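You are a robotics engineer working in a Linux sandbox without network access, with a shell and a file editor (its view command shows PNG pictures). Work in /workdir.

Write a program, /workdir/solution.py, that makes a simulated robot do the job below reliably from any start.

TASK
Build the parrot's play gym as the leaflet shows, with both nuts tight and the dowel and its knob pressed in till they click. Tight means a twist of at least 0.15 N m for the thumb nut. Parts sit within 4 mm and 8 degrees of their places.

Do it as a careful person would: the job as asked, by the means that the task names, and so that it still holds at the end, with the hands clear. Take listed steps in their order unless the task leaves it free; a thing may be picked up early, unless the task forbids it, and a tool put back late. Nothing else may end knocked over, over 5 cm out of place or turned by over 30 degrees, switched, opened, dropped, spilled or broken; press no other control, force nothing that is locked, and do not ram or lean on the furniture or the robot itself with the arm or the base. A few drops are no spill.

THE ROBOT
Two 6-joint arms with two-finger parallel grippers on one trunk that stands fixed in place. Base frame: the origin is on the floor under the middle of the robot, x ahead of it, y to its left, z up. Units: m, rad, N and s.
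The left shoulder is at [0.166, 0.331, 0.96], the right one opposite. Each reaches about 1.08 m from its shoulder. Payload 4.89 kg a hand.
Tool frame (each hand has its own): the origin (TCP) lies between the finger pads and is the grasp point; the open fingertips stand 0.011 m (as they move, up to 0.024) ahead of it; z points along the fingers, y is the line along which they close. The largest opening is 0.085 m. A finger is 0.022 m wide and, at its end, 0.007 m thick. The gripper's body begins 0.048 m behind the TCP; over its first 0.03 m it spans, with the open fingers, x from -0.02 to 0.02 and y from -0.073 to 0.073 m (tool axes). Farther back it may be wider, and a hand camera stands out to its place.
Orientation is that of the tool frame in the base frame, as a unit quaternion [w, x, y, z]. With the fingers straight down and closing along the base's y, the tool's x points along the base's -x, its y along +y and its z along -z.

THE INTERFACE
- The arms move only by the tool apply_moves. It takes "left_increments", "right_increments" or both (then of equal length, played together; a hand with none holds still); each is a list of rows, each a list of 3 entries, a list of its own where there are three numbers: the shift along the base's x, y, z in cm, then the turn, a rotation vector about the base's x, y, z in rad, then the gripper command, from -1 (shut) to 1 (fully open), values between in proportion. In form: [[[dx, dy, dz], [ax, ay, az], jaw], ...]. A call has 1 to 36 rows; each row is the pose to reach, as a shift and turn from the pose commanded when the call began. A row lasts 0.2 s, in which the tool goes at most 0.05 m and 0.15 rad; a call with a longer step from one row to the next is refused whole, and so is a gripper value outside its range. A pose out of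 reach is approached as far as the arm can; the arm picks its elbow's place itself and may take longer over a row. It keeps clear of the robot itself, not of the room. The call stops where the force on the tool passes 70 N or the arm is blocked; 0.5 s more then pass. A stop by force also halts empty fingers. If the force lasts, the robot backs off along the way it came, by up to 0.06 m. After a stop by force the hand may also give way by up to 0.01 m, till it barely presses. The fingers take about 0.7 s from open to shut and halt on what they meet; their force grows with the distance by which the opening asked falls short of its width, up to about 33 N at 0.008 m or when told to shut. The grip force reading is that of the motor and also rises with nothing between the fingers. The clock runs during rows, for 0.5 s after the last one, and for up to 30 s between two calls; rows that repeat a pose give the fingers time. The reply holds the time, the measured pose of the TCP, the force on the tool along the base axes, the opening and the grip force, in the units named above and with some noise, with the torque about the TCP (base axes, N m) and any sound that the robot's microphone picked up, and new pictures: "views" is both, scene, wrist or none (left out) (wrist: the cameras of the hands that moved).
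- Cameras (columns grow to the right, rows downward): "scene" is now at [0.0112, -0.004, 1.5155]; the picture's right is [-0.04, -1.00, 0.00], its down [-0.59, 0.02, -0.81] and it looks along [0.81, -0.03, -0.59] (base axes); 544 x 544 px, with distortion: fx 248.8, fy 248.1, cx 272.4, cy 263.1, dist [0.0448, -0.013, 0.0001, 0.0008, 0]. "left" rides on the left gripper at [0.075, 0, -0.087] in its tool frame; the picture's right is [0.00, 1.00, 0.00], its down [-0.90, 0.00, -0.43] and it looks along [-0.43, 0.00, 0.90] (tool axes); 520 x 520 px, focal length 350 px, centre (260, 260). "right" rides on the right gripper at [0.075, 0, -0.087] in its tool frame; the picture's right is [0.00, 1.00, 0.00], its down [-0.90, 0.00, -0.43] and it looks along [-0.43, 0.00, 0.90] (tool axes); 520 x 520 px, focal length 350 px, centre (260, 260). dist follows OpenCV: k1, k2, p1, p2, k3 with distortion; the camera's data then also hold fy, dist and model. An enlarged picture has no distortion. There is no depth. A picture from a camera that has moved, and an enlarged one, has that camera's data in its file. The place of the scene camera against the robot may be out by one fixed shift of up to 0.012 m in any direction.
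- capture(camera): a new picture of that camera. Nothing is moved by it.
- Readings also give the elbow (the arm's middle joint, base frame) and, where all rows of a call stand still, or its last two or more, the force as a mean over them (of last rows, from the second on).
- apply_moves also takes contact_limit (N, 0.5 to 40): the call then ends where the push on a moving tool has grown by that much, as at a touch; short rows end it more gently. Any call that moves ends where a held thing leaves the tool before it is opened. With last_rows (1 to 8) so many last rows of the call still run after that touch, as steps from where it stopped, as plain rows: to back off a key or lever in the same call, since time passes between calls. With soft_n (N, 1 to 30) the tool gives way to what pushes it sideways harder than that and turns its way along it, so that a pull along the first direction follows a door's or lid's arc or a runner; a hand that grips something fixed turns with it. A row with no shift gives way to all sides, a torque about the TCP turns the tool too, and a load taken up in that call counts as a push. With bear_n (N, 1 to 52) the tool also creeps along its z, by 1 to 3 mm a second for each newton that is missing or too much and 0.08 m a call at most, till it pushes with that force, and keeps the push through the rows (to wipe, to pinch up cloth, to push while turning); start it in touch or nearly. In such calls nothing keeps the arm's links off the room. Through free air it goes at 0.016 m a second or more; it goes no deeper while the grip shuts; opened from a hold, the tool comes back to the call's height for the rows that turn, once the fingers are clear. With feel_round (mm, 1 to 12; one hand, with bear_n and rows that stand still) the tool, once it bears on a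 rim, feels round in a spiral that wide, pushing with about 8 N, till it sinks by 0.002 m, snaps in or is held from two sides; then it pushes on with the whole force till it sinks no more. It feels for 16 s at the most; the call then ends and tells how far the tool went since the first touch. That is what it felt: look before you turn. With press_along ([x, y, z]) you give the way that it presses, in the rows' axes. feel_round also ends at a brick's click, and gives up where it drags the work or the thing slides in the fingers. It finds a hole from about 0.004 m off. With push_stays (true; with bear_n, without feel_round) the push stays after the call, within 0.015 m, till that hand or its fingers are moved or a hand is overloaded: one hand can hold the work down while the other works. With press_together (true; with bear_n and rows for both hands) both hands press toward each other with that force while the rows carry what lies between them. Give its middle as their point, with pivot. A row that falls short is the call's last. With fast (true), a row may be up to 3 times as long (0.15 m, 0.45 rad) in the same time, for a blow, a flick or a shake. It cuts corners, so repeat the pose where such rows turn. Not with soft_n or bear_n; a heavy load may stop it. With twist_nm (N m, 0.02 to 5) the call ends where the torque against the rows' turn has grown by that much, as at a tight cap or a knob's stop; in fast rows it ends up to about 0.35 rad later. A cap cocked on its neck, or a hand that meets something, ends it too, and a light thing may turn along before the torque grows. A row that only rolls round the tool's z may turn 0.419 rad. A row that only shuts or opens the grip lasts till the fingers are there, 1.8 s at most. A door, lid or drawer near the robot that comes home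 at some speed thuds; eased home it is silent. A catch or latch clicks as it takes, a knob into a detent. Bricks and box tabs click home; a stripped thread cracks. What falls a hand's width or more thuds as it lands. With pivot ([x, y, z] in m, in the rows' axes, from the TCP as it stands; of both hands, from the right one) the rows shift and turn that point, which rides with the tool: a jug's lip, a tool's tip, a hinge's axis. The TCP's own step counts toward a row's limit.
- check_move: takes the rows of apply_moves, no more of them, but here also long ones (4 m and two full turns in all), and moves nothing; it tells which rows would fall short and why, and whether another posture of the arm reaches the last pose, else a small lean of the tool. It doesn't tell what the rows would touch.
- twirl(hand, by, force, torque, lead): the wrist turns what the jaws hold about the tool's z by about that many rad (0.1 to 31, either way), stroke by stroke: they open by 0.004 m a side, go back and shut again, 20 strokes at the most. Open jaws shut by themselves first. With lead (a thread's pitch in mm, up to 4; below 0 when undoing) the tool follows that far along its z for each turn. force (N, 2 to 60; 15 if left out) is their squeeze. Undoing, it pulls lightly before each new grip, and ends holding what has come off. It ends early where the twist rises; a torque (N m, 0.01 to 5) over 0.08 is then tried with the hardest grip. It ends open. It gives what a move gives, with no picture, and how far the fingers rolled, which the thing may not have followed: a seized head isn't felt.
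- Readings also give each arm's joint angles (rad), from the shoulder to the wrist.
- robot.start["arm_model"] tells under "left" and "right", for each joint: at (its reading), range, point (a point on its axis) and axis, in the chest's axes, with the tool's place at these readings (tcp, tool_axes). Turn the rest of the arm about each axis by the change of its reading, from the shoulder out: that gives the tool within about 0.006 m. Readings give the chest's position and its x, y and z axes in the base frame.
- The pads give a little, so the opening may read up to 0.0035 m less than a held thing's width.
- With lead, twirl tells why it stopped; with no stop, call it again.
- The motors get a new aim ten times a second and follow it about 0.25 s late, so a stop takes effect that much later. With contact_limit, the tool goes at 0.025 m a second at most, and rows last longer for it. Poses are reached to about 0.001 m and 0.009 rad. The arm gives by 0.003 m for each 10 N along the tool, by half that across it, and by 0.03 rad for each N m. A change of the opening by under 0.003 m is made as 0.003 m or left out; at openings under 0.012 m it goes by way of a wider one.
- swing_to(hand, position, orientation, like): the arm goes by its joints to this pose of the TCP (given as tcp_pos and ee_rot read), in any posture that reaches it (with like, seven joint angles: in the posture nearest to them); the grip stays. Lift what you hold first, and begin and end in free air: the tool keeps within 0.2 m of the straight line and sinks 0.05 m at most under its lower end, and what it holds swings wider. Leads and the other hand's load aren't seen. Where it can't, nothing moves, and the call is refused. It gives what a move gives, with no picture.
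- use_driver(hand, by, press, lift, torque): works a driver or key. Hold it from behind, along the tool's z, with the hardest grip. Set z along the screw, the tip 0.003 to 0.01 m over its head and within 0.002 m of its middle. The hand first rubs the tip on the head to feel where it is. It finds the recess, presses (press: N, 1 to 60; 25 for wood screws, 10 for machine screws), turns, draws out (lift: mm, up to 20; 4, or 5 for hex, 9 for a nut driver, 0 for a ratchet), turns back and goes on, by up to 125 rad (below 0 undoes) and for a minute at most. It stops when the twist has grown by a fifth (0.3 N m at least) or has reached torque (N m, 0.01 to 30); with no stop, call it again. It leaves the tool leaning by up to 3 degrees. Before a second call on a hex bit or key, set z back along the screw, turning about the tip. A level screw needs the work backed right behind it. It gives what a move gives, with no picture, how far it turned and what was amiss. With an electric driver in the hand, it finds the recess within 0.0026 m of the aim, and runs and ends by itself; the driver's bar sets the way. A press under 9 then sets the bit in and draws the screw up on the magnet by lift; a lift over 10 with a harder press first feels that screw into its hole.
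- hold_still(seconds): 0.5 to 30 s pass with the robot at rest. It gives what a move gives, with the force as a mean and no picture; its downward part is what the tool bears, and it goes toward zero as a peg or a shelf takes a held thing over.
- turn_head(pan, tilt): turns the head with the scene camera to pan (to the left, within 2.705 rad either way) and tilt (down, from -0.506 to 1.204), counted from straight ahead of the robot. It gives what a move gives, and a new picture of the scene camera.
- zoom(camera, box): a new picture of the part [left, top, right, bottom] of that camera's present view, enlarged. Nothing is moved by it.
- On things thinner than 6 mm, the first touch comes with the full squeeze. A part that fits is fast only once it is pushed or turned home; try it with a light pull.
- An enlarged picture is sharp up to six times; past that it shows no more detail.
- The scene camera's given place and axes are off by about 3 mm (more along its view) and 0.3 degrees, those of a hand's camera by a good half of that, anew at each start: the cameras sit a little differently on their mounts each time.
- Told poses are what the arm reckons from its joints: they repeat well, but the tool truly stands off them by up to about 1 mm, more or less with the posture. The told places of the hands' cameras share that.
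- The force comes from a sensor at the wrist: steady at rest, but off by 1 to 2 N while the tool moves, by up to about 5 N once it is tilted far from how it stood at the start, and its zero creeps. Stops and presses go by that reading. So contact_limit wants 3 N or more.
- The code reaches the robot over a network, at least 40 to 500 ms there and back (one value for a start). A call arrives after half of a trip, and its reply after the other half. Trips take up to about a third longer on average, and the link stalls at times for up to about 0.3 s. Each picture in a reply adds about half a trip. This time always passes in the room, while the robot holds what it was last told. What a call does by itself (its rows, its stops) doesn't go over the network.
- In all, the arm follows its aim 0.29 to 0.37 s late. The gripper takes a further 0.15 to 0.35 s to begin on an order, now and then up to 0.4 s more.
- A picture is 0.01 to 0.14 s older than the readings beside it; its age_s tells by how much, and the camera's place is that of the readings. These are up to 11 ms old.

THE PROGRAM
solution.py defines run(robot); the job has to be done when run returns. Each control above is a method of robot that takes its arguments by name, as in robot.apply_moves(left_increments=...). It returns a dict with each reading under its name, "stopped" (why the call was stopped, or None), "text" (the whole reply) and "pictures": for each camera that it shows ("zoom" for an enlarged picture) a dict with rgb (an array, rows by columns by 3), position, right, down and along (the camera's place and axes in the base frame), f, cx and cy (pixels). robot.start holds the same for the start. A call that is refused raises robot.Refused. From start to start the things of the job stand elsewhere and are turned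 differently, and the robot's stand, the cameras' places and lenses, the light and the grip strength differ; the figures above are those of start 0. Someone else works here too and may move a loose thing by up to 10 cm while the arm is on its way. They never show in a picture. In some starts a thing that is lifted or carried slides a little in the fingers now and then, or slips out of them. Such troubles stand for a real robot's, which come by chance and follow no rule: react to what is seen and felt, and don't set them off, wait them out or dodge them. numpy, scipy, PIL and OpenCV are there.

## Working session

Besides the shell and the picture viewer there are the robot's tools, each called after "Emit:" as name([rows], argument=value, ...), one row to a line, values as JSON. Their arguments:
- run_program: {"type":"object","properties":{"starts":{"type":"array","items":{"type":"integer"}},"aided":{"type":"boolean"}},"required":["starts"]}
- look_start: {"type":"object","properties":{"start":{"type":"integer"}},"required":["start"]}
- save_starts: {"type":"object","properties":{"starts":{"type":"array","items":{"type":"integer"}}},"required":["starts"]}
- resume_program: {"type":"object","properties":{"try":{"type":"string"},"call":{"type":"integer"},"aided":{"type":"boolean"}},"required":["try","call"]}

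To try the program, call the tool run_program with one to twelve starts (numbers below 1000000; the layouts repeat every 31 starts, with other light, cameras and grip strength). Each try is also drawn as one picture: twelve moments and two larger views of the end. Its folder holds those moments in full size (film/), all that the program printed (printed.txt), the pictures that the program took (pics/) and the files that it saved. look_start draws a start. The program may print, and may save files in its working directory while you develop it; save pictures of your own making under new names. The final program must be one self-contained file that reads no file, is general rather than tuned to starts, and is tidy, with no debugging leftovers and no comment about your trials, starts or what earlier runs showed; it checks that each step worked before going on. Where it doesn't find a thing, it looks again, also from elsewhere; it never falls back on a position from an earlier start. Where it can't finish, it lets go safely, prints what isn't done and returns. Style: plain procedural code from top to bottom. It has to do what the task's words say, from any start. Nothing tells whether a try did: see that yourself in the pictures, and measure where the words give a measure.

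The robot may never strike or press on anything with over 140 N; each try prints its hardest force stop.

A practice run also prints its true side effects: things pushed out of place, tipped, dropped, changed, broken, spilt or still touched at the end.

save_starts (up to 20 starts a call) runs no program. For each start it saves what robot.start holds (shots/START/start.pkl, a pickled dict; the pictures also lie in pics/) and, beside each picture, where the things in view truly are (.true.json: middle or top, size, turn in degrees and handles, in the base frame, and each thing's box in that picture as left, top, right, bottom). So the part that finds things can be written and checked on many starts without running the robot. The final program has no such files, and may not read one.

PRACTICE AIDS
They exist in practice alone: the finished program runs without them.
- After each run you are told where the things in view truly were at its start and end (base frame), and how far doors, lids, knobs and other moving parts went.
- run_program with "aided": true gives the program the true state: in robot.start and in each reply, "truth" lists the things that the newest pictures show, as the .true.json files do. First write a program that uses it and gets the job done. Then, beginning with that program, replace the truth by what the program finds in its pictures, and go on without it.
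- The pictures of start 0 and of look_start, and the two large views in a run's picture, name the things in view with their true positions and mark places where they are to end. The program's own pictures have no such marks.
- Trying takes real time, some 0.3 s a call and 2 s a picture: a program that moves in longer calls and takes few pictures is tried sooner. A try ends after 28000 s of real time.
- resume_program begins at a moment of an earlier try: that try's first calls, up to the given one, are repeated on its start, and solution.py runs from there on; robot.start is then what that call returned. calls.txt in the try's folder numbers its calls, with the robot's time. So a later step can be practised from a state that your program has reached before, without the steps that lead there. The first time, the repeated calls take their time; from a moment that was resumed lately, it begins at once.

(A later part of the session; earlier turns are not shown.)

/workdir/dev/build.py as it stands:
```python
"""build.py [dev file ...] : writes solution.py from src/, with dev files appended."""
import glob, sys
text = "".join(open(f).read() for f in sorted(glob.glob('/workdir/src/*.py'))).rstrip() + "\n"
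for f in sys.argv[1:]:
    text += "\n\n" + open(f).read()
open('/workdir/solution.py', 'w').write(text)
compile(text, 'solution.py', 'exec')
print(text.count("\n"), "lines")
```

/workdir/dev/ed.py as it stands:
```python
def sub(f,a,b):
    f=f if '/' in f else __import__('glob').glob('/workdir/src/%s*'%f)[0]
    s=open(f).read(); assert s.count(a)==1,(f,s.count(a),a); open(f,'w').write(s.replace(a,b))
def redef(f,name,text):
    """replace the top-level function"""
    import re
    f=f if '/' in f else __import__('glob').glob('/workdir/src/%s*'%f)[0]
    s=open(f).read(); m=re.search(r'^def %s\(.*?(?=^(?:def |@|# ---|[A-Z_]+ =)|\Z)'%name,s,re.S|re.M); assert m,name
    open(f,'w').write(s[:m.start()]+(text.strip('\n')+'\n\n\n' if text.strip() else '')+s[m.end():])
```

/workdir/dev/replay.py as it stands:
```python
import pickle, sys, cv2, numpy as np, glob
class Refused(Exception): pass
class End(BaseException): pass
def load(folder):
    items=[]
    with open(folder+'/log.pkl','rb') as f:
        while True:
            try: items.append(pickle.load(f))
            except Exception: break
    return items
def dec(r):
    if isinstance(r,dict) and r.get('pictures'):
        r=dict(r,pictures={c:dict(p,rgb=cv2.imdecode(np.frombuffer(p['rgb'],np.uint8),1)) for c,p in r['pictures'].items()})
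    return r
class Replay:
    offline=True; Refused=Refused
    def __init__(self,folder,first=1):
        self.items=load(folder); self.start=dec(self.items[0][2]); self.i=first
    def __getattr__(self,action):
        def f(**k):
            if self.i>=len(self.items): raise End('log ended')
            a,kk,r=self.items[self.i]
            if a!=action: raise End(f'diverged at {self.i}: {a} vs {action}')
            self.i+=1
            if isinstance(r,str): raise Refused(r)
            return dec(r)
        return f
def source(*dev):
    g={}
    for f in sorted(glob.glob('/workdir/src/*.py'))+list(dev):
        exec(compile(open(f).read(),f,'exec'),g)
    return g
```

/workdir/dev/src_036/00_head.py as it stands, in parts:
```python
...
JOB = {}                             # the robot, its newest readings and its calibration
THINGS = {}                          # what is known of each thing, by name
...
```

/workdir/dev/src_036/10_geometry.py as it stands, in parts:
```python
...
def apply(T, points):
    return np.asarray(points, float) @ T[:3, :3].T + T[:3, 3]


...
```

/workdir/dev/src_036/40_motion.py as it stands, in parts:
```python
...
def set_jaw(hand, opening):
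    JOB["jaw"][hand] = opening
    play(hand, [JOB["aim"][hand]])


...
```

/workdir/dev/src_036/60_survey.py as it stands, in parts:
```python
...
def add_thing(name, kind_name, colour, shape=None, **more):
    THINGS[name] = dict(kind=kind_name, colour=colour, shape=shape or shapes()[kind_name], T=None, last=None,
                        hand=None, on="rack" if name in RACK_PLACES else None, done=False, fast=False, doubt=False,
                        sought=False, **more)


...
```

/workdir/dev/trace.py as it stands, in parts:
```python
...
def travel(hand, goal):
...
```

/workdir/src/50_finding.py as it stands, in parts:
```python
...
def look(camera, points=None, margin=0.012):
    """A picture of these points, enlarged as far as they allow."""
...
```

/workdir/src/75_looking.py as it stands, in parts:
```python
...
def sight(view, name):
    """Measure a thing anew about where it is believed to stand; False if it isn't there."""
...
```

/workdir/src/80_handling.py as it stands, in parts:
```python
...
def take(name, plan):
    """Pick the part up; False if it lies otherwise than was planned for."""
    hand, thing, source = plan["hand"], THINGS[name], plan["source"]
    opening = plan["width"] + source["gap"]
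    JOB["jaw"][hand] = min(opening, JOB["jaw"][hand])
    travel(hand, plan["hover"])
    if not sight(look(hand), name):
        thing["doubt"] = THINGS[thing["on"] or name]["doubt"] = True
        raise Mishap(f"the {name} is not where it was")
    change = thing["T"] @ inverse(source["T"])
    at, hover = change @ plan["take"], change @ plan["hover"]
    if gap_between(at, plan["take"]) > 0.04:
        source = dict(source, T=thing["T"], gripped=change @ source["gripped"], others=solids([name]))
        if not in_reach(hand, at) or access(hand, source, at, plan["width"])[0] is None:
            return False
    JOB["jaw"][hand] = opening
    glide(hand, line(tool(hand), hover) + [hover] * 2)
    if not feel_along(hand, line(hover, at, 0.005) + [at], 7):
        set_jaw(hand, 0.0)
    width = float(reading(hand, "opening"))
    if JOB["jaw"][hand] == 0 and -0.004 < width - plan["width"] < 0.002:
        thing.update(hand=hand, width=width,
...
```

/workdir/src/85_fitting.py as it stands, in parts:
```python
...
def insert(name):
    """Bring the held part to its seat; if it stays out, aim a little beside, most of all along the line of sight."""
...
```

```bash
cd /workdir; python - <<'EOF'
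import sys; sys.path.insert(0,'dev')
from ed import *
sub('60','sought=False, **more)','sought=False, missed=np.zeros(3), **more)')
sub('80','''    travel(hand, plan["hover"])
    if not sight(look(hand), name):
        thing["doubt"] = THINGS[thing["on"] or name]["doubt"] = True
''','''    travel(hand, plan["hover"])
    if JOB["jaw"][hand] < opening - 0.01:
        set_jaw(hand, opening)
    middle = apply(thing["T"], thing["shape"]["middle"])
    borne_out = np.linalg.norm(middle - thing["missed"]) < 0.003     # by the search that followed a miss from here
    if not (sight(look(hand), name) or borne_out):
        thing["missed"] = middle
        thing["doubt"] = THINGS[thing["on"] or name]["doubt"] = True
''')
EOF
python dev/build.py dev/rec.py dev/trace.py dev/t_steps.py
```

```text
2870 lines
```

Emit:
run_program(starts=[112,126,130,131,132,133], aided=true)

```text
start 112: the program ran to its end; ended at 580 s after 248 calls; force stops 0; side effects: none; picture: runs/041_start112/film.png
truly, at the start (base frame, m): play gym base middle [0.879, 0.053, 0.752], turned -86.0 degrees; perch post middle [0.87, 0.42, 0.841], turned -90.0 degrees; perch post middle [0.945, 0.42, 0.841], turned -90.0 degrees; long perch middle [0.708, 0.001, 0.749], turned -82.0 degrees; ladder side middle [0.905, 0.364, 0.814], turned -90.0 degrees; ladder side middle [0.906, 0.31, 0.814], turned -90.0 degrees; red rung middle [0.669, 0.306, 0.749], turned -89.0 degrees; yellow rung middle [0.749, 0.308, 0.749], turned -87.0 degrees; green rung middle [0.697, 0.417, 0.749], turned 6.0 degrees; blue rung middle [0.762, 0.557, 0.749], turned 74.0 degrees; blue chew block middle [0.974, -0.154, 0.749], turned 51.0 degrees; orange chew wheel middle [0.696, -0.392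, 0.748], turned -31.0 degrees; purple chew block middle [1.062, -0.234, 0.749], turned -149.0 degrees; yellow chew wheel middle [0.795, -0.261, 0.748], turned 178.0 degrees; red chew block middle [0.764, -0.386, 0.749], turned 57.0 degrees; feed cup middle [0.956, -0.247, 0.758], turned 114.0 degrees
truly, at the end (base frame, m): play gym base middle [0.878, 0.053, 0.752], turned -86.0 degrees; perch post middle [0.87, 0.42, 0.841], turned -90.0 degrees; perch post middle [0.945, 0.42, 0.841], turned -90.0 degrees; long perch middle [0.708, 0.001, 0.749], turned -82.0 degrees; ladder side middle [0.905, 0.364, 0.814], turned -90.0 degrees; ladder side middle [0.906, 0.31, 0.814], turned -90.0 degrees; red rung middle [0.669, 0.306, 0.749], turned -89.0 degrees; yellow rung middle [0.749, 0.308, 0.749], turned -87.0 degrees; green rung middle [0.697, 0.417, 0.749], turned 6.0 degrees; blue rung middle [0.762, 0.557, 0.749], turned 74.0 degrees; blue chew block middle [0.974, -0.154, 0.749], turned 51.0 degrees; orange chew wheel middle [0.696, -0.392, 0.748], turned -31.0 degrees; purple chew block middle [1.062, -0.234, 0.749], turned -149.0 degrees; yellow chew wheel middle [0.795, -0.261, 0.748], turned 178.0 degrees; red chew block middle [0.764, -0.386, 0.749], turned 57.0 degrees; feed cup middle [0.892, -0.064, 0.774], turned 126.0 degrees
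the green knob has slipped out of the fingers
the back cup has slipped out of the fingers
the front cup has slipped out of the fingers
The play gym is built.

start 126: the program ran to its end; ended at 378 s after 188 calls; force stops 0; side effects: none; picture: runs/041_start126/film.png
truly, at the start (base frame, m): play gym base middle [0.878, -0.036, 0.752], turned -97.0 degrees; perch post middle [0.911, 0.339, 0.841], turned -98.0 degrees; perch post middle [0.985, 0.328, 0.841], turned -98.0 degrees; long perch middle [0.658, -0.034, 0.749], turned -97.0 degrees; ladder side middle [0.938, 0.279, 0.814], turned -98.0 degrees; ladder side middle [0.93, 0.225, 0.814], turned -98.0 degrees; red rung middle [0.676, 0.149, 0.749], turned -6.0 degrees; yellow rung middle [0.771, 0.385, 0.749], turned -176.0 degrees; green rung middle [0.72, 0.211, 0.749], turned -19.0 degrees; blue rung middle [0.713, 0.267, 0.749], turned 179.0 degrees; blue chew block middle [0.836, -0.405, 0.749], turned -176.0 degrees; orange chew wheel middle [0.813, -0.306, 0.748], turned -88.0 degrees; purple chew block middle [0.662, -0.437, 0.749], turned 13.0 degrees; yellow chew wheel middle [0.701, -0.246, 0.748], turned 147.0 degrees; red chew block middle [0.652, -0.31, 0.749], turned -40.0 degrees; feed cup middle [0.952, -0.275, 0.758], turned 119.0 degrees
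truly, at the end (base frame, m): play gym base middle [0.878, -0.036, 0.752], turned -97.0 degrees; perch post middle [0.911, 0.339, 0.841], turned -98.0 degrees; perch post middle [0.985, 0.328, 0.841], turned -98.0 degrees; long perch middle [0.658, -0.034, 0.749], turned -97.0 degrees; ladder side middle [0.938, 0.279, 0.814], turned -98.0 degrees; ladder side middle [0.93, 0.225, 0.814], turned -98.0 degrees; red rung middle [0.676, 0.149, 0.749], turned -6.0 degrees; yellow rung middle [0.771, 0.385, 0.749], turned -176.0 degrees; green rung middle [0.72, 0.211, 0.749], turned -19.0 degrees; blue rung middle [0.713, 0.267, 0.749], turned 179.0 degrees; blue chew block middle [0.836, -0.405, 0.749], turned -176.0 degrees; orange chew wheel middle [0.813, -0.306, 0.748], turned -88.0 degrees; purple chew block middle [0.662, -0.437, 0.749], turned 13.0 degrees; yellow chew wheel middle [0.701, -0.246, 0.748], turned 147.0 degrees; red chew block middle [0.652, -0.31, 0.749], turned -40.0 degrees; feed cup middle [0.802, -0.145, 0.774], turned 125.0 degrees
the green knob has slipped out of the fingers
The play gym is built.

start 130: the program ran to its end; ended at 454 s after 215 calls; force stops 0; side effects: none; picture: runs/041_start130/film.png
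truly, at the start (base frame, m): play gym base middle [0.849, 0.026, 0.752], turned -91.0 degrees; perch post middle [0.839, 0.418, 0.841], turned -85.0 degrees; perch post middle [0.914, 0.425, 0.841], turned -85.0 degrees; long perch middle [0.664, 0.057, 0.749], turned -93.0 degrees; ladder side middle [0.878, 0.365, 0.814], turned -85.0 degrees; ladder side middle [0.883, 0.312, 0.814], turned -85.0 degrees; red rung middle [0.65, 0.301, 0.749], turned -79.0 degrees; yellow rung middle [0.799, 0.524, 0.749], turned -4.0 degrees; green rung middle [0.737, 0.364, 0.749], turned 130.0 degrees; blue rung middle [0.693, 0.457, 0.749], turned 3.0 degrees; blue chew block middle [0.88, -0.326, 0.749], turned -104.0 degrees; orange chew wheel middle [0.81, -0.231, 0.748], turned -12.0 degrees; purple chew block middle [0.702, -0.3, 0.749], turned 104.0 degrees; yellow chew wheel middle [0.654, -0.205, 0.748], turned -2.0 degrees; red chew block middle [0.679, -0.137, 0.749], turned -58.0 degrees; feed cup middle [1.009, -0.093, 0.758], turned -134.0 degrees
truly, at the end (base frame, m): play gym base middle [0.848, 0.026, 0.752], turned -91.0 degrees; perch post middle [0.839, 0.418, 0.841], turned -85.0 degrees; perch post middle [0.914, 0.425, 0.841], turned -85.0 degrees; long perch middle [0.664, 0.057, 0.749], turned -93.0 degrees; ladder side middle [0.878, 0.365, 0.814], turned -85.0 degrees; ladder side middle [0.883, 0.312, 0.814], turned -85.0 degrees; red rung middle [0.65, 0.301, 0.749], turned -79.0 degrees; yellow rung middle [0.799, 0.524, 0.749], turned -4.0 degrees; green rung middle [0.737, 0.364, 0.749], turned 130.0 degrees; blue rung middle [0.693, 0.457, 0.749], turned 3.0 degrees; blue chew block middle [0.88, -0.326, 0.749], turned -104.0 degrees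; orange chew wheel middle [0.81, -0.231, 0.748], turned -12.0 degrees; purple chew block middle [0.702, -0.3, 0.749], turned 104.0 degrees; yellow chew wheel middle [0.654, -0.205, 0.748], turned -2.0 degrees; red chew block middle [0.679, -0.137, 0.749], turned -58.0 degrees; feed cup middle [0.785, -0.091, 0.774], turned -132.0 degrees
the green knob has slipped out of the fingers
the back cup has slipped out of the fingers
The play gym is built.

start 131: the program ran to its end; ended at 603 s after 252 calls; force stops 0; side effects: none; picture: runs/041_start131/film.png
truly, at the start (base frame, m): play gym base middle [0.883, 0.07, 0.752], turned -93.0 degrees; perch post middle [0.864, 0.478, 0.841], turned -99.0 degrees; perch post middle [0.938, 0.466, 0.841], turned -99.0 degrees; long perch middle [0.73, 0.061, 0.749], turned -90.0 degrees; ladder side middle [0.89, 0.417, 0.814], turned -99.0 degrees; ladder side middle [0.882, 0.364, 0.814], turned -99.0 degrees; red rung middle [0.643, 0.224, 0.749], turned 115.0 degrees; yellow rung middle [0.724, 0.302, 0.749], turned -91.0 degrees; green rung middle [0.768, 0.358, 0.749], turned -91.0 degrees; blue rung middle [0.705, 0.503, 0.749], turned 35.0 degrees; blue chew block middle [0.759, -0.365, 0.749], turned -10.0 degrees; orange chew wheel middle [0.78, -0.163, 0.748], turned -129.0 degrees; purple chew block middle [0.9, -0.167, 0.749], turned -141.0 degrees; yellow chew wheel middle [1.029, -0.312, 0.748], turned 146.0 degrees; red chew block middle [0.878, -0.322, 0.749], turned -80.0 degrees; feed cup middle [0.917, -0.258, 0.758], turned 89.0 degrees
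truly, at the end (base frame, m): play gym base middle [0.883, 0.07, 0.752], turned -93.0 degrees; perch post middle [0.864, 0.478, 0.841], turned -99.0 degrees; perch post middle [0.938, 0.466, 0.841], turned -99.0 degrees; long perch middle [0.73, 0.061, 0.749], turned -90.0 degrees; ladder side middle [0.89, 0.417, 0.814], turned -99.0 degrees; ladder side middle [0.882, 0.364, 0.814], turned -99.0 degrees; red rung middle [0.643, 0.224, 0.749], turned 115.0 degrees; yellow rung middle [0.724, 0.302, 0.749], turned -91.0 degrees; green rung middle [0.768, 0.358, 0.749], turned -91.0 degrees; blue rung middle [0.705, 0.503, 0.749], turned 35.0 degrees; blue chew block middle [0.759, -0.365, 0.749], turned -10.0 degrees; orange chew wheel middle [0.78, -0.163, 0.748], turned -129.0 degrees; purple chew block middle [0.9, -0.167, 0.749], turned -141.0 degrees; yellow chew wheel middle [1.029, -0.312, 0.748], turned 146.0 degrees; red chew block middle [0.878, -0.322, 0.749], turned -80.0 degrees; feed cup middle [0.815, -0.045, 0.774], turned 127.0 degrees
the green knob has slipped out of the fingers
the back cup has slipped out of the fingers
the back cup is not where it was
the front cup has slipped out of the fingers
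The play gym is built.

start 132: the program ran to its end; ended at 631 s after 237 calls; force stops 0; side effects: none; picture: runs/041_start132/film.png
truly, at the start (base frame, m): play gym base middle [0.874, 0.046, 0.752], turned -88.0 degrees; perch post middle [0.88, 0.448, 0.841], turned -91.0 degrees; perch post middle [0.955, 0.447, 0.841], turned -91.0 degrees; long perch middle [0.717, 0.122, 0.749], turned -89.0 degrees; ladder side middle [0.913, 0.391, 0.814], turned -91.0 degrees; ladder side middle [0.912, 0.337, 0.814], turned -91.0 degrees; red rung middle [0.755, 0.524, 0.749], turned 50.0 degrees; yellow rung middle [0.773, 0.369, 0.749], turned 128.0 degrees; green rung middle [1.041, 0.325, 0.749], turned -64.0 degrees; blue rung middle [0.672, 0.434, 0.749], turned 96.0 degrees; blue chew block middle [1.035, -0.13, 0.749], turned 123.0 degrees; orange chew wheel middle [0.666, -0.216, 0.748], turned -18.0 degrees; purple chew block middle [0.656, -0.145, 0.749], turned -73.0 degrees; yellow chew wheel middle [0.746, -0.231, 0.748], turned 66.0 degrees; red chew block middle [1.029, -0.195, 0.749], turned 137.0 degrees; feed cup middle [0.852, -0.211, 0.758], turned 106.0 degrees
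truly, at the end (base frame, m): play gym base middle [0.874, 0.047, 0.752], turned -88.0 degrees; perch post middle [0.88, 0.448, 0.841], turned -91.0 degrees; perch post middle [0.955, 0.447, 0.841], turned -91.0 degrees; long perch middle [0.717, 0.122, 0.749], turned -89.0 degrees; ladder side middle [0.913, 0.391, 0.814], turned -91.0 degrees; ladder side middle [0.912, 0.337, 0.814], turned -91.0 degrees; red rung middle [0.755, 0.524, 0.749], turned 50.0 degrees; yellow rung middle [0.773, 0.369, 0.749], turned 128.0 degrees; green rung middle [1.041, 0.325, 0.749], turned -64.0 degrees; blue rung middle [0.672, 0.434, 0.749], turned 96.0 degrees; blue chew block middle [1.035, -0.13, 0.749], turned 123.0 degrees; orange chew wheel middle [0.666, -0.216, 0.748], turned -18.0 degrees; purple chew block middle [0.656, -0.145, 0.749], turned -73.0 degrees; yellow chew wheel middle [0.746, -0.231, 0.748], turned 66.0 degrees; red chew block middle [1.029, -0.195, 0.749], turned 137.0 degrees; feed cup middle [0.817, -0.074, 0.774], turned 125.0 degrees
the green knob has slipped out of the fingers
the back cup has slipped out of the fingers
The play gym is built.

start 133: the program ran to its end; ended at 570 s after 245 calls; force stops 0; side effects: none; picture: runs/041_start133/film.png
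truly, at the start (base frame, m): play gym base middle [0.904, 0.083, 0.752], turned -89.0 degrees; perch post middle [0.869, 0.503, 0.841], turned -92.0 degrees; perch post middle [0.944, 0.5, 0.841], turned -92.0 degrees; long perch middle [0.717, 0.104, 0.749], turned -91.0 degrees; ladder side middle [0.901, 0.446, 0.814], turned -92.0 degrees; ladder side middle [0.899, 0.392, 0.814], turned -92.0 degrees; red rung middle [0.7, 0.321, 0.749], turned -11.0 degrees; yellow rung middle [0.674, 0.439, 0.749], turned 150.0 degrees; green rung middle [0.763, 0.413, 0.749], turned -80.0 degrees; blue rung middle [0.71, 0.596, 0.749], turned 125.0 degrees; blue chew block middle [0.637, 0.103, 0.749], turned 164.0 degrees; orange chew wheel middle [0.805, -0.237, 0.748], turned 91.0 degrees; purple chew block middle [0.762, -0.313, 0.749], turned -133.0 degrees; yellow chew wheel middle [0.979, -0.162, 0.748], turned -151.0 degrees; red chew block middle [0.658, -0.024, 0.749], turned -141.0 degrees; feed cup middle [1.074, -0.173, 0.758], turned -14.0 degrees
truly, at the end (base frame, m): play gym base middle [0.858, 0.093, 0.752], turned -88.0 degrees; perch post middle [0.869, 0.503, 0.841], turned -92.0 degrees; perch post middle [0.944, 0.5, 0.841], turned -92.0 degrees; long perch middle [0.717, 0.104, 0.749], turned -91.0 degrees; ladder side middle [0.901, 0.446, 0.814], turned -92.0 degrees; ladder side middle [0.899, 0.392, 0.814], turned -92.0 degrees; red rung middle [0.7, 0.321, 0.749], turned -11.0 degrees; yellow rung middle [0.674, 0.439, 0.749], turned 150.0 degrees; green rung middle [0.763, 0.413, 0.749], turned -80.0 degrees; blue rung middle [0.71, 0.596, 0.749], turned 125.0 degrees; blue chew block middle [0.637, 0.103, 0.749], turned 164.0 degrees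; orange chew wheel middle [0.805, -0.237, 0.748], turned 91.0 degrees; purple chew block middle [0.762, -0.313, 0.749], turned -133.0 degrees; yellow chew wheel middle [0.979, -0.162, 0.748], turned -151.0 degrees; red chew block middle [0.658, -0.024, 0.749], turned -141.0 degrees; feed cup middle [0.8, -0.026, 0.774], turned -55.0 degrees
the green knob has slipped out of the fingers
the back cup has slipped out of the fingers
the front cup has slipped out of the fingers
The play gym is built.
```

```bash
cd /workdir; echo '{}' > dev/cfg.json; rm -rf dev/src_041; cp -r src dev/src_041; python dev/build.py dev/rec.py dev/trace.py dev/t_steps.py; df -h /workdir | tail -1
```

```text
2870 lines
/dev/vda        252G   32G   50G  40% /
```

Emit:
run_program(starts=[134,135,136,137,138,139,140,141,142,143], aided=true)

```text
start 134: the program ran to its end; ended at 1555 s after 601 calls; force stops 0; side effects: none; picture: runs/042_start134/film.png
truly, at the start (base frame, m): play gym base middle [0.836, 0.065, 0.752], turned -92.0 degrees; perch post middle [0.918, 0.43, 0.841], turned -97.0 degrees; perch post middle [0.992, 0.42, 0.841], turned -97.0 degrees; long perch middle [0.696, -0.031, 0.749], turned -91.0 degrees; ladder side middle [0.946, 0.37, 0.814], turned -97.0 degrees; ladder side middle [0.939, 0.316, 0.814], turned -97.0 degrees; red rung middle [0.682, 0.232, 0.749], turned -67.0 degrees; yellow rung middle [0.715, 0.483, 0.749], turned 1.0 degrees; green rung middle [0.933, 0.54, 0.749], turned -172.0 degrees; blue rung middle [0.729, 0.358, 0.749], turned -51.0 degrees; blue chew block middle [0.785, -0.422, 0.749], turned 145.0 degrees; orange chew wheel middle [0.752, -0.141, 0.748], turned 3.0 degrees; purple chew block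 middle [0.698, -0.415, 0.749], turned 4.0 degrees; yellow chew wheel middle [1.077, -0.221, 0.748], turned -130.0 degrees; red chew block middle [0.843, -0.334, 0.749], turned 71.0 degrees; feed cup middle [1.02, -0.37, 0.758], turned -145.0 degrees
truly, at the end (base frame, m): play gym base middle [0.836, 0.065, 0.752], turned -92.0 degrees; perch post middle [0.899, -0.072, 0.844], turned -93.0 degrees; perch post middle [0.908, 0.198, 0.844], turned -93.0 degrees; long perch middle [0.904, 0.064, 0.924], turned -92.0 degrees; ladder side middle [0.811, 0.108, 0.817], turned -92.0 degrees; ladder side middle [0.813, 0.174, 0.817], turned -92.0 degrees; red rung middle [0.764, 0.143, 0.798], turned -91.0 degrees; yellow rung middle [0.796, 0.141, 0.824], turned -92.0 degrees; green rung middle [0.828, 0.141, 0.85], turned 89.0 degrees; blue rung middle [0.86, 0.14, 0.876], turned -92.0 degrees; blue chew block middle [0.795, 0.028, 0.78], turned 89.0 degrees; orange chew wheel middle [0.794, 0.028, 0.797], turned 33.0 degrees; purple chew block middle [0.795, 0.028, 0.814], turned 28.0 degrees; yellow chew wheel middle [0.795, 0.028, 0.831], turned -112.0 degrees; red chew block middle [0.794, 0.028, 0.848], turned 88.0 degrees; feed cup middle [0.77, -0.051, 0.774], turned -127.0 degrees
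the blue block has slipped out of the fingers
The play gym is built.

start 135: the program ran to its end; ended at 1785 s after 647 calls; force stops 0; side effects: none; picture: runs/042_start135/film.png
truly, at the start (base frame, m): play gym base middle [0.856, 0.081, 0.752], turned -90.0 degrees; perch post middle [0.902, 0.43, 0.841], turned -83.0 degrees; perch post middle [0.977, 0.44, 0.841], turned -83.0 degrees; long perch middle [0.693, 0.096, 0.749], turned -86.0 degrees; ladder side middle [0.944, 0.379, 0.814], turned -83.0 degrees; ladder side middle [0.951, 0.325, 0.814], turned -83.0 degrees; red rung middle [0.638, 0.259, 0.749], turned -94.0 degrees; yellow rung middle [0.812, 0.396, 0.749], turned 70.0 degrees; green rung middle [0.727, 0.295, 0.749], turned -18.0 degrees; blue rung middle [0.805, 0.578, 0.749], turned 111.0 degrees; blue chew block middle [0.914, -0.127, 0.749], turned -98.0 degrees; orange chew wheel middle [0.801, -0.29, 0.748], turned -1.0 degrees; purple chew block middle [0.693, -0.339, 0.749], turned 164.0 degrees; yellow chew wheel middle [0.841, -0.133, 0.748], turned -99.0 degrees; red chew block middle [0.717, -0.11, 0.749], turned -116.0 degrees; feed cup middle [0.783, -0.206, 0.758], turned -151.0 degrees
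truly, at the end (base frame, m): play gym base middle [0.856, 0.081, 0.752], turned -90.0 degrees; perch post middle [0.924, -0.054, 0.844], turned -92.0 degrees; perch post middle [0.925, 0.216, 0.844], turned -91.0 degrees; long perch middle [0.925, 0.081, 0.924], turned -90.0 degrees; ladder side middle [0.83, 0.123, 0.817], turned -90.0 degrees; ladder side middle [0.83, 0.189, 0.817], turned -90.0 degrees; red rung middle [0.782, 0.156, 0.798], turned 90.0 degrees; yellow rung middle [0.814, 0.156, 0.824], turned -90.0 degrees; green rung middle [0.846, 0.157, 0.85], turned -90.0 degrees; blue rung middle [0.877, 0.157, 0.876], turned -90.0 degrees; blue chew block middle [0.816, 0.043, 0.78], turned -89.0 degrees; orange chew wheel middle [0.817, 0.044, 0.797], turned 10.0 degrees; purple chew block middle [0.816, 0.043, 0.814], turned -150.0 degrees; yellow chew wheel middle [0.816, 0.043, 0.831], turned -98.0 degrees; red chew block middle [0.816, 0.043, 0.848], turned -91.0 degrees; feed cup middle [0.861, -0.037, 0.774], turned -166.0 degrees
The play gym is built.

start 136: the program ran to its end; ended at 1774 s after 624 calls; force stops 0; side effects: none; picture: runs/042_start136/film.png
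truly, at the start (base frame, m): play gym base middle [0.851, 0.121, 0.752], turned -87.0 degrees; perch post middle [0.909, 0.501, 0.841], turned -103.0 degrees; perch post middle [0.982, 0.484, 0.841], turned -103.0 degrees; long perch middle [0.653, 0.101, 0.749], turned -89.0 degrees; ladder side middle [0.93, 0.439, 0.814], turned -103.0 degrees; ladder side middle [0.917, 0.386, 0.814], turned -103.0 degrees; red rung middle [0.716, 0.359, 0.749], turned 131.0 degrees; yellow rung middle [0.738, 0.612, 0.749], turned -18.0 degrees; green rung middle [0.711, 0.103, 0.749], turned -94.0 degrees; blue rung middle [0.73, 0.528, 0.749], turned -158.0 degrees; blue chew block middle [1.092, -0.233, 0.749], turned 152.0 degrees; orange chew wheel middle [0.652, -0.094, 0.748], turned -116.0 degrees; purple chew block middle [0.705, -0.174, 0.749], turned -133.0 degrees; yellow chew wheel middle [0.799, -0.394, 0.748], turned -61.0 degrees; red chew block middle [0.755, -0.081, 0.749], turned -13.0 degrees; feed cup middle [1.006, -0.132, 0.758], turned 137.0 degrees
truly, at the end (base frame, m): play gym base middle [0.852, 0.121, 0.752], turned -87.0 degrees; perch post middle [0.927, -0.009, 0.844], turned -88.0 degrees; perch post middle [0.912, 0.26, 0.844], turned -88.0 degrees; long perch middle [0.92, 0.126, 0.924], turned -87.0 degrees; ladder side middle [0.823, 0.162, 0.817], turned -87.0 degrees; ladder side middle [0.819, 0.228, 0.817], turned -87.0 degrees; red rung middle [0.773, 0.193, 0.798], turned 93.0 degrees; yellow rung middle [0.805, 0.194, 0.824], turned -87.0 degrees; green rung middle [0.836, 0.196, 0.85], turned -87.0 degrees; blue rung middle [0.869, 0.198, 0.876], turned 93.0 degrees; blue chew block middle [0.814, 0.081, 0.78], turned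 -177.0 degrees; orange chew wheel middle [0.813, 0.081, 0.797], turned -81.0 degrees; purple chew block middle [0.813, 0.081, 0.814], turned -147.0 degrees; yellow chew wheel middle [0.814, 0.081, 0.831], turned -45.0 degrees; red chew block middle [0.813, 0.081, 0.848], turned 3.0 degrees; feed cup middle [0.864, 0.004, 0.774], turned 154.0 degrees
The play gym is built.

start 137: the program ran to its end; ended at 1734 s after 650 calls; force stops 0; side effects: none; picture: runs/042_start137/film.png
truly, at the start (base frame, m): play gym base middle [0.855, 0.081, 0.752], turned -88.0 degrees; perch post middle [0.857, 0.447, 0.841], turned -84.0 degrees; perch post middle [0.932, 0.455, 0.841], turned -84.0 degrees; long perch middle [0.702, 0.002, 0.749], turned 82.0 degrees; ladder side middle [0.898, 0.395, 0.814], turned -84.0 degrees; ladder side middle [0.903, 0.342, 0.814], turned -84.0 degrees; red rung middle [0.749, 0.33, 0.749], turned -112.0 degrees; yellow rung middle [0.631, 0.067, 0.749], turned -88.0 degrees; green rung middle [0.66, 0.4, 0.749], turned 73.0 degrees; blue rung middle [0.96, 0.524, 0.749], turned 7.0 degrees; blue chew block middle [0.751, -0.26, 0.749], turned -16.0 degrees; orange chew wheel middle [0.987, -0.425, 0.748], turned 13.0 degrees; purple chew block middle [0.649, -0.408, 0.749], turned 112.0 degrees; yellow chew wheel middle [0.934, -0.214, 0.748], turned 56.0 degrees; red chew block middle [0.789, -0.382, 0.749], turned -71.0 degrees; feed cup middle [0.844, -0.162, 0.758], turned -7.0 degrees
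truly, at the end (base frame, m): play gym base middle [0.855, 0.081, 0.752], turned -88.0 degrees; perch post middle [0.928, -0.052, 0.844], turned -90.0 degrees; perch post middle [0.918, 0.218, 0.844], turned -89.0 degrees; long perch middle [0.924, 0.083, 0.924], turned 92.0 degrees; ladder side middle [0.826, 0.122, 0.817], turned -88.0 degrees; ladder side middle [0.825, 0.188, 0.817], turned -88.0 degrees; red rung middle [0.777, 0.153, 0.798], turned 91.0 degrees; yellow rung middle [0.81, 0.154, 0.824], turned -89.0 degrees; green rung middle [0.841, 0.156, 0.85], turned -89.0 degrees; blue rung middle [0.874, 0.156, 0.876], turned 91.0 degrees; purple chew block middle [0.816, 0.042, 0.814], turned 92.0 degrees; red chew block middle [0.817, 0.041, 0.848], turned -88.0 degrees; feed cup middle [0.865, -0.037, 0.774], turned -24.0 degrees; feed cup middle [0.797, -0.039, 0.774], turned 136.0 degrees; thumb nut middle [0.918, 0.218, 0.941], turned -1.0 degrees; thumb nut middle [0.928, -0.052, 0.941], turned 77.0 degrees
The play gym is built.

start 138: the program ran to its end; ended at 1492 s after 617 calls; force stops 0; side effects: none; picture: runs/042_start138/film.png
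truly, at the start (base frame, m): play gym base middle [0.885, 0.067, 0.752], turned -89.0 degrees; perch post middle [0.851, 0.44, 0.841], turned -87.0 degrees; perch post middle [0.926, 0.443, 0.841], turned -87.0 degrees; long perch middle [0.744, 0.095, 0.749], turned -87.0 degrees; ladder side middle [0.889, 0.385, 0.814], turned -87.0 degrees; ladder side middle [0.891, 0.331, 0.814], turned -87.0 degrees; red rung middle [0.661, 0.249, 0.749], turned 83.0 degrees; yellow rung middle [0.67, 0.456, 0.749], turned 111.0 degrees; green rung middle [1.026, 0.405, 0.749], turned 75.0 degrees; blue rung middle [0.78, 0.401, 0.749], turned -92.0 degrees; blue chew block middle [0.783, -0.319, 0.749], turned -56.0 degrees; orange chew wheel middle [0.864, -0.26, 0.748], turned 162.0 degrees; purple chew block middle [0.805, -0.186, 0.749], turned 104.0 degrees; yellow chew wheel middle [0.93, -0.143, 0.748], turned 69.0 degrees; red chew block middle [0.945, -0.249, 0.749], turned 38.0 degrees; feed cup middle [1.029, -0.21, 0.758], turned 26.0 degrees
truly, at the end (base frame, m): play gym base middle [0.884, 0.067, 0.752], turned -90.0 degrees; perch post middle [0.952, -0.068, 0.844], turned -91.0 degrees; perch post middle [0.952, 0.201, 0.844], turned -91.0 degrees; long perch middle [0.953, 0.067, 0.924], turned -90.0 degrees; ladder side middle [0.857, 0.109, 0.817], turned -90.0 degrees; ladder side middle [0.857, 0.175, 0.817], turned -90.0 degrees; red rung middle [0.809, 0.143, 0.798], turned -90.0 degrees; yellow rung middle [0.841, 0.141, 0.824], turned 90.0 degrees; green rung middle [0.873, 0.142, 0.85], turned 90.0 degrees; blue rung middle [0.905, 0.141, 0.876], turned -90.0 degrees; blue chew block middle [0.844, 0.028, 0.78], turned 0.0 degrees;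 orange chew wheel middle [0.844, 0.029, 0.797], turned 158.0 degrees; purple chew block middle [0.843, 0.029, 0.814], turned 90.0 degrees; yellow chew wheel middle [0.843, 0.028, 0.831], turned 58.0 degrees; red chew block middle [0.843, 0.028, 0.848], turned 0.0 degrees; feed cup middle [0.822, -0.052, 0.774], turned 39.0 degrees
The play gym is built.

start 139: the program ran to its end; ended at 1855 s after 607 calls; force stops 0; side effects: none; picture: runs/042_start139/film.png
truly, at the start (base frame, m): play gym base middle [0.855, 0.05, 0.752], turned -90.0 degrees; perch post middle [0.845, 0.428, 0.841], turned -97.0 degrees; perch post middle [0.919, 0.419, 0.841], turned -97.0 degrees; long perch middle [0.71, -0.008, 0.749], turned -91.0 degrees; ladder side middle [0.872, 0.368, 0.814], turned -97.0 degrees; ladder side middle [0.866, 0.315, 0.814], turned -97.0 degrees; red rung middle [0.658, 0.042, 0.749], turned -76.0 degrees; yellow rung middle [0.722, 0.276, 0.749], turned -55.0 degrees; green rung middle [1.013, 0.112, 0.749], turned 89.0 degrees; blue rung middle [0.893, 0.522, 0.749], turned -20.0 degrees; blue chew block middle [0.74, -0.354, 0.749], turned 172.0 degrees; orange chew wheel middle [0.654, -0.353, 0.748], turned -102.0 degrees; purple chew block middle [0.895, -0.313, 0.749], turned 87.0 degrees; yellow chew wheel middle [0.698, -0.214, 0.748], turned 8.0 degrees; red chew block middle [0.717, -0.422, 0.749], turned 141.0 degrees; feed cup middle [1.035, -0.274, 0.758], turned -37.0 degrees
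truly, at the end (base frame, m): play gym base middle [0.854, 0.049, 0.752], turned -91.0 degrees; perch post middle [0.921, -0.086, 0.844], turned -92.0 degrees; perch post middle [0.923, 0.184, 0.844], turned -91.0 degrees; long perch middle [0.922, 0.049, 0.924], turned -90.0 degrees; ladder side middle [0.827, 0.092, 0.817], turned -91.0 degrees; ladder side middle [0.828, 0.157, 0.817], turned -90.0 degrees; red rung middle [0.78, 0.126, 0.798], turned -91.0 degrees; yellow rung middle [0.811, 0.125, 0.824], turned -91.0 degrees; green rung middle [0.843, 0.125, 0.85], turned 89.0 degrees; blue rung middle [0.876, 0.126, 0.876], turned -91.0 degrees; blue chew block middle [0.813, 0.011, 0.78], turned -91.0 degrees; orange chew wheel middle [0.813, 0.011, 0.797], turned -56.0 degrees; purple chew block middle [0.813, 0.011, 0.814], turned 89.0 degrees; red chew block middle [0.813, 0.012, 0.848], turned 179.0 degrees; feed cup middle [0.858, -0.068, 0.774], turned -10.0 degrees; feed cup middle [0.791, -0.068, 0.774], turned 155.0 degrees
The play gym is built.

start 140: the program ran to its end; ended at 1632 s after 626 calls; force stops 0; side effects: none; picture: runs/042_start140/film.png
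truly, at the start (base frame, m): play gym base middle [0.853, 0.015, 0.752], turned -100.0 degrees; perch post middle [0.852, 0.449, 0.841], turned -86.0 degrees; perch post middle [0.927, 0.453, 0.841], turned -86.0 degrees; long perch middle [0.693, -0.007, 0.749], turned -92.0 degrees; ladder side middle [0.89, 0.395, 0.814], turned -86.0 degrees; ladder side middle [0.894, 0.341, 0.814], turned -86.0 degrees; red rung middle [0.641, 0.089, 0.749], turned -96.0 degrees; yellow rung middle [0.676, 0.334, 0.749], turned -62.0 degrees; green rung middle [0.753, 0.302, 0.749], turned -96.0 degrees; blue rung middle [1.04, 0.28, 0.749], turned -44.0 degrees; blue chew block middle [0.752, -0.302, 0.749], turned 8.0 degrees; orange chew wheel middle [0.72, -0.239, 0.748], turned 80.0 degrees; purple chew block middle [0.686, -0.338, 0.749], turned 86.0 degrees; yellow chew wheel middle [0.801, -0.436, 0.748], turned -12.0 degrees; red chew block middle [0.86, -0.343, 0.749], turned 93.0 degrees; feed cup middle [0.91, -0.226, 0.758], turned -18.0 degrees
truly, at the end (base frame, m): play gym base middle [0.852, 0.015, 0.752], turned -100.0 degrees; perch post middle [0.896, -0.13, 0.844], turned -101.0 degrees; perch post middle [0.942, 0.136, 0.844], turned -101.0 degrees; long perch middle [0.92, 0.004, 0.924], turned -100.0 degrees; ladder side middle [0.833, 0.061, 0.817], turned -100.0 degrees; ladder side middle [0.844, 0.126, 0.817], turned -100.0 degrees; red rung middle [0.791, 0.103, 0.798], turned -100.0 degrees; yellow rung middle [0.823, 0.097, 0.824], turned -100.0 degrees; green rung middle [0.855, 0.092, 0.85], turned 80.0 degrees; blue rung middle [0.886, 0.084, 0.876], turned 80.0 degrees; blue chew block middle [0.806, -0.016, 0.78], turned 80.0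 degrees; orange chew wheel middle [0.805, -0.015, 0.797], turned 101.0 degrees; purple chew block middle [0.805, -0.015, 0.814], turned 81.0 degrees; yellow chew wheel middle [0.806, -0.015, 0.831], turned 22.0 degrees; red chew block middle [0.806, -0.015, 0.848], turned 80.0 degrees; feed cup middle [0.838, -0.102, 0.774], turned -46.0 degrees
The play gym is built.

start 141: the program ran to its end; ended at 1789 s after 683 calls; force stops 0; side effects: none; picture: runs/042_start141/film.png
truly, at the start (base frame, m): play gym base middle [0.869, -0.076, 0.752], turned -90.0 degrees; perch post middle [0.872, 0.313, 0.841], turned -100.0 degrees; perch post middle [0.946, 0.3, 0.841], turned -100.0 degrees; long perch middle [0.737, -0.027, 0.749], turned -92.0 degrees; ladder side middle [0.897, 0.252, 0.814], turned -100.0 degrees; ladder side middle [0.887, 0.199, 0.814], turned -100.0 degrees; red rung middle [0.662, 0.197, 0.749], turned -79.0 degrees; yellow rung middle [0.672, 0.375, 0.749], turned -91.0 degrees; green rung middle [0.748, 0.21, 0.749], turned -104.0 degrees; blue rung middle [0.786, 0.427, 0.749], turned 73.0 degrees; blue chew block middle [0.951, -0.285, 0.749], turned -149.0 degrees; orange chew wheel middle [1.044, -0.391, 0.748], turned -101.0 degrees; purple chew block middle [0.657, -0.398, 0.749], turned 41.0 degrees; yellow chew wheel middle [0.648, -0.301, 0.748], turned -140.0 degrees; red chew block middle [0.988, -0.477, 0.749], turned 59.0 degrees; feed cup middle [0.734, -0.317, 0.758], turned -29.0 degrees
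truly, at the end (base frame, m): play gym base middle [0.866, -0.073, 0.752], turned -89.0 degrees; perch post middle [0.935, -0.207, 0.844], turned -91.0 degrees; perch post middle [0.933, 0.062, 0.844], turned -90.0 degrees; long perch middle [0.934, -0.072, 0.924], turned -90.0 degrees; ladder side middle [0.838, -0.032, 0.817], turned -89.0 degrees; ladder side middle [0.838, 0.035, 0.817], turned -89.0 degrees; red rung middle [0.791, 0.0, 0.798], turned -89.0 degrees; yellow rung middle [0.822, 0.001, 0.824], turned 91.0 degrees; green rung middle [0.854, 0.001, 0.85], turned 90.0 degrees; blue rung middle [0.886, 0.003, 0.876], turned -89.0 degrees; blue chew block middle [0.826, -0.112, 0.78], turned -89.0 degrees; orange chew wheel middle [0.826, -0.112, 0.797], turned -93.0 degrees; purple chew block middle [0.826, -0.111, 0.814], turned -30.0 degrees; yellow chew wheel middle [0.826, -0.111, 0.831], turned -126.0 degrees; red chew block middle [0.826, -0.112, 0.848], turned 91.0 degrees; feed cup middle [0.873, -0.191, 0.774], turned -44.0 degrees
the left nut is not where it was
the left nut has slipped out of the fingers
the left nut has slipped out of the fingers
The play gym is built.

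start 142: the program ran to its end; ended at 1811 s after 727 calls; force stops 0; side effects: none; picture: runs/042_start142/film.png
truly, at the start (base frame, m): play gym base middle [0.861, -0.052, 0.752], turned -83.0 degrees; perch post middle [0.865, 0.32, 0.841], turned -96.0 degrees; perch post middle [0.94, 0.313, 0.841], turned -96.0 degrees; long perch middle [0.704, -0.1, 0.749], turned -87.0 degrees; ladder side middle [0.894, 0.261, 0.814], turned -96.0 degrees; ladder side middle [0.889, 0.207, 0.814], turned -96.0 degrees; red rung middle [0.7, 0.406, 0.749], turned -165.0 degrees; yellow rung middle [0.677, 0.219, 0.749], turned -56.0 degrees; green rung middle [0.95, 0.42, 0.749], turned -45.0 degrees; blue rung middle [0.734, 0.349, 0.749], turned -4.0 degrees; blue chew block middle [0.737, -0.334, 0.749], turned -91.0 degrees; orange chew wheel middle [0.85, -0.445, 0.748], turned 161.0 degrees; purple chew block middle [0.901, -0.557, 0.749], turned -78.0 degrees; yellow chew wheel middle [0.999, -0.373, 0.748], turned 92.0 degrees; red chew block middle [0.647, -0.106, 0.749], turned 159.0 degrees; feed cup middle [0.957, -0.305, 0.758], turned 70.0 degrees
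truly, at the end (base frame, m): play gym base middle [0.861, -0.052, 0.752], turned -83.0 degrees; perch post middle [0.945, -0.177, 0.844], turned -84.0 degrees; perch post middle [0.911, 0.091, 0.844], turned -84.0 degrees; long perch middle [0.928, -0.042, 0.924], turned -82.0 degrees; ladder side middle [0.828, -0.014, 0.817], turned -83.0 degrees; ladder side middle [0.82, 0.052, 0.817], turned -83.0 degrees; red rung middle [0.777, 0.013, 0.798], turned 97.0 degrees; yellow rung middle [0.808, 0.017, 0.824], turned -83.0 degrees; green rung middle [0.839, 0.022, 0.85], turned -83.0 degrees; blue rung middle [0.871, 0.027, 0.876], turned -83.0 degrees; purple chew block middle [0.826, -0.095, 0.814], turned -83.0 degrees; yellow chew wheel middle [0.826, -0.095, 0.831], turned 98.0 degrees; red chew block middle [0.826, -0.095, 0.848], turned -173.0 degrees; feed cup middle [0.882, -0.168, 0.774], turned 63.0 degrees; feed cup middle [0.815, -0.177, 0.774], turned 159.0 degrees; thumb nut middle [0.911, 0.091, 0.941], turned -164.0 degrees
the purple hexagon has slipped out of the fingers
the purple hexagon has slipped out of the fingers
The play gym is built.

start 143: the program ran to its end; ended at 2253 s after 932 calls; force stops 0; side effects: none; picture: runs/042_start143/film.png
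truly, at the start (base frame, m): play gym base middle [0.879, 0.053, 0.752], turned -86.0 degrees; perch post middle [0.87, 0.42, 0.841], turned -90.0 degrees; perch post middle [0.945, 0.42, 0.841], turned -90.0 degrees; long perch middle [0.708, 0.001, 0.749], turned -82.0 degrees; ladder side middle [0.905, 0.364, 0.814], turned -90.0 degrees; ladder side middle [0.906, 0.31, 0.814], turned -90.0 degrees; red rung middle [0.669, 0.306, 0.749], turned -89.0 degrees; yellow rung middle [0.749, 0.308, 0.749], turned -87.0 degrees; green rung middle [0.697, 0.417, 0.749], turned 6.0 degrees; blue rung middle [0.762, 0.557, 0.749], turned 74.0 degrees; blue chew block middle [0.974, -0.154, 0.749], turned 51.0 degrees; orange chew wheel middle [0.696, -0.392, 0.748], turned -31.0 degrees; purple chew block middle [1.062, -0.234, 0.749], turned -149.0 degrees; yellow chew wheel middle [0.795, -0.261, 0.748], turned 178.0 degrees; red chew block middle [0.764, -0.386, 0.749], turned 57.0 degrees; feed cup middle [0.956, -0.247, 0.758], turned 114.0 degrees
truly, at the end (base frame, m): play gym base middle [0.878, 0.052, 0.752], turned -86.0 degrees; perch post middle [0.956, -0.078, 0.844], turned -88.0 degrees; perch post middle [0.937, 0.192, 0.844], turned -87.0 degrees; long perch middle [0.947, 0.057, 0.924], turned -86.0 degrees; ladder side middle [0.848, 0.092, 0.817], turned -86.0 degrees; ladder side middle [0.844, 0.158, 0.817], turned -86.0 degrees; red rung middle [0.799, 0.122, 0.798], turned -86.0 degrees; yellow rung middle [0.83, 0.124, 0.824], turned -86.0 degrees; green rung middle [0.862, 0.126, 0.85], turned -86.0 degrees; blue rung middle [0.894, 0.13, 0.876], turned -86.0 degrees; blue chew block middle [0.84, 0.011, 0.78], turned 95.0 degrees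; orange chew wheel middle [0.84, 0.012, 0.797], turned -19.0 degrees; purple chew block middle [0.84, 0.011, 0.814], turned -146.0 degrees; red chew block middle [0.84, 0.011, 0.848], turned 94.0 degrees; feed cup middle [0.892, -0.065, 0.774], turned 104.0 degrees; feed cup middle [0.824, -0.07, 0.774], turned -33.0 degrees
the left nut has slipped out of the fingers
the left nut is not fast
the red rung is not where it was
The play gym is built.
```

```bash
cd /workdir; OMP_NUM_THREADS=1 python dev/endcheck.py runs/042_start* 2>&1 | cut -c1-220; grep -c CRASH runs/042_start*/trace.txt | tr '\n' ' '; for s in 141 142 143; do echo == $s; grep -n "MISHAP\|twirl\|twist" runs/042_start$s/trace.txt | cut -c1-200 | head -30; done
```

```text
042_start134 15 perch 1.4 [0.  1.4 0. ] t0; blue rung 1.3 [ 0.4  0.8 -1. ] t4; left post 1.3 [-0.7  0.5 -1. ] t0;
042_start135 15 green rung 1.7 [ 1.  1. -1.] t9; orange wheel 1.5 [ 1.   1.  -0.5] t0; left post 1.4 [ 1. -0. -1.] t0;
042_start136 15 green rung 1.6 [-1.1  0.7 -1. ] t9; right post 1.6 [ 0.   1.3 -1. ] t0; left post 1.4 [-0.8  0.6 -1. ] t0;
042_start137 15 blue rung 1.4 [ 0.6 -0.7 -1. ] t5; left ladder side 1.3 [ 0.8  0.  -1. ] t0; yellow rung 1.2 [ 0.6 -0.5 -1. ] t9;
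042_start138 15 yellow wheel 1.5 [-1.  -1.  -0.5] t1; red block 1.5 [-1.  -1.  -0.5] t1; yellow rung 1.4 [ 0. -1. -1.] t9;
042_start139 15 blue rung 2.6 [-0.3  2.4 -1. ] t9; left post 2.1 [-1.3  1.2 -1. ] t0; right post 2.1 [ 1.4  1.2 -1. ] t0;
042_start140 15 green rung 1.8 [ 0.8  1.2 -1. ] t9; blue rung 1.6 [ 0.3 -1.2 -1. ] t6; red rung 1.5 [-0.2  1.1 -1. ] t9;
042_start141 15 left post 2.1 [ 1.4 -1.2 -1. ] t0; red rung 1.8 [ 1.3 -0.7 -1. ] t9; right post 1.7 [-1.3 -0.2 -1. ] t0;
042_start142 15 blue rung 2.8 [-1.7  2.  -1. ] t5; green rung 2.4 [-1.9  0.9 -1. ] t9; perch 1.8 [-0.5  1.7  0. ] t0;
042_start143 15 blue rung 2.0 [ 0.3  1.7 -1. ] t7; red rung 1.5 [ 1.   0.4 -1. ] t9; left post 1.3 [ 0.6  0.6 -1. ] t0;
runs/042_start134/trace.txt:0 runs/042_start135/trace.txt:0 runs/042_start136/trace.txt:0 runs/042_start137/trace.txt:0 runs/042_start138/trace.txt:0 runs/042_start139/trace.txt:0 runs/042_start140/trace.txt:0 runs/042_start141/trace.txt:0 runs/042_start142/trace.txt:0 runs/042_start143/trace.txt:0 == 141
48:[122 344s] MISHAP in take the left nut is not where it was
57:[136 392s] MISHAP in play the left nut has slipped out of the fingers
69:[223 654s] MISHAP in play the left nut has slipped out of the fingers
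76:[247 713s]   twist drop 0.11
77:[252 721s]   twist drop 0.24
89:[339 967s]   twist drop 0.20
90:[344 978s]   twist drop 0.30
== 142
46:[282 675s]   twist drop 0.24
58:[376 948s]   twist drop 0.31
166:[580 1453s] MISHAP in play the purple hexagon has slipped out of the fingers
176:[594 1492s] MISHAP in play the purple hexagon has slipped out of the fingers
== 143
43:[128 404s] MISHAP in play the left nut has slipped out of the fingers
73:[176 585s]   twist drop 0.01
74:[181 595s]   twist drop -0.01
75:[186 604s]   twist drop 0.01
76:[191 614s]   twist drop 0.05
77:[196 623s]   twist drop -0.01
78:[201 632s]   twist drop 0.11
79:[206 641s]   twist drop -0.06
80:[211 650s]   twist drop 0.01
81:[216 659s]   twist drop -0.02
82:[221 668s]   twist drop 0.00
83:[226 678s]   twist drop 0.00
84:[231 687s]   twist drop 0.03
85:[236 696s]   twist drop 0.03
86:[241 705s]   twist drop 0.04
87:[246 714s]   twist drop 0.06
88:[251 724s]   twist drop 0.06
89:[256 733s]   twist drop 0.02
90:[261 743s]   twist drop -0.03
91:[266 752s]   twist drop 0.04
92:[271 762s]   twist drop 0.02
93:[276 770s]   twist drop -0.02
94:[281 780s]   twist drop 0.00
95:[286 789s]   twist drop -0.02
96:[291 798s]   twist drop 0.01
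97:[296 807s]   twist drop -0.03
98:[301 816s]   twist drop 0.02
99:[306 826s]   twist drop -0.05
100:[311 835s]   twist drop 0.01
101:[316 844s]   twist drop 0.11
```

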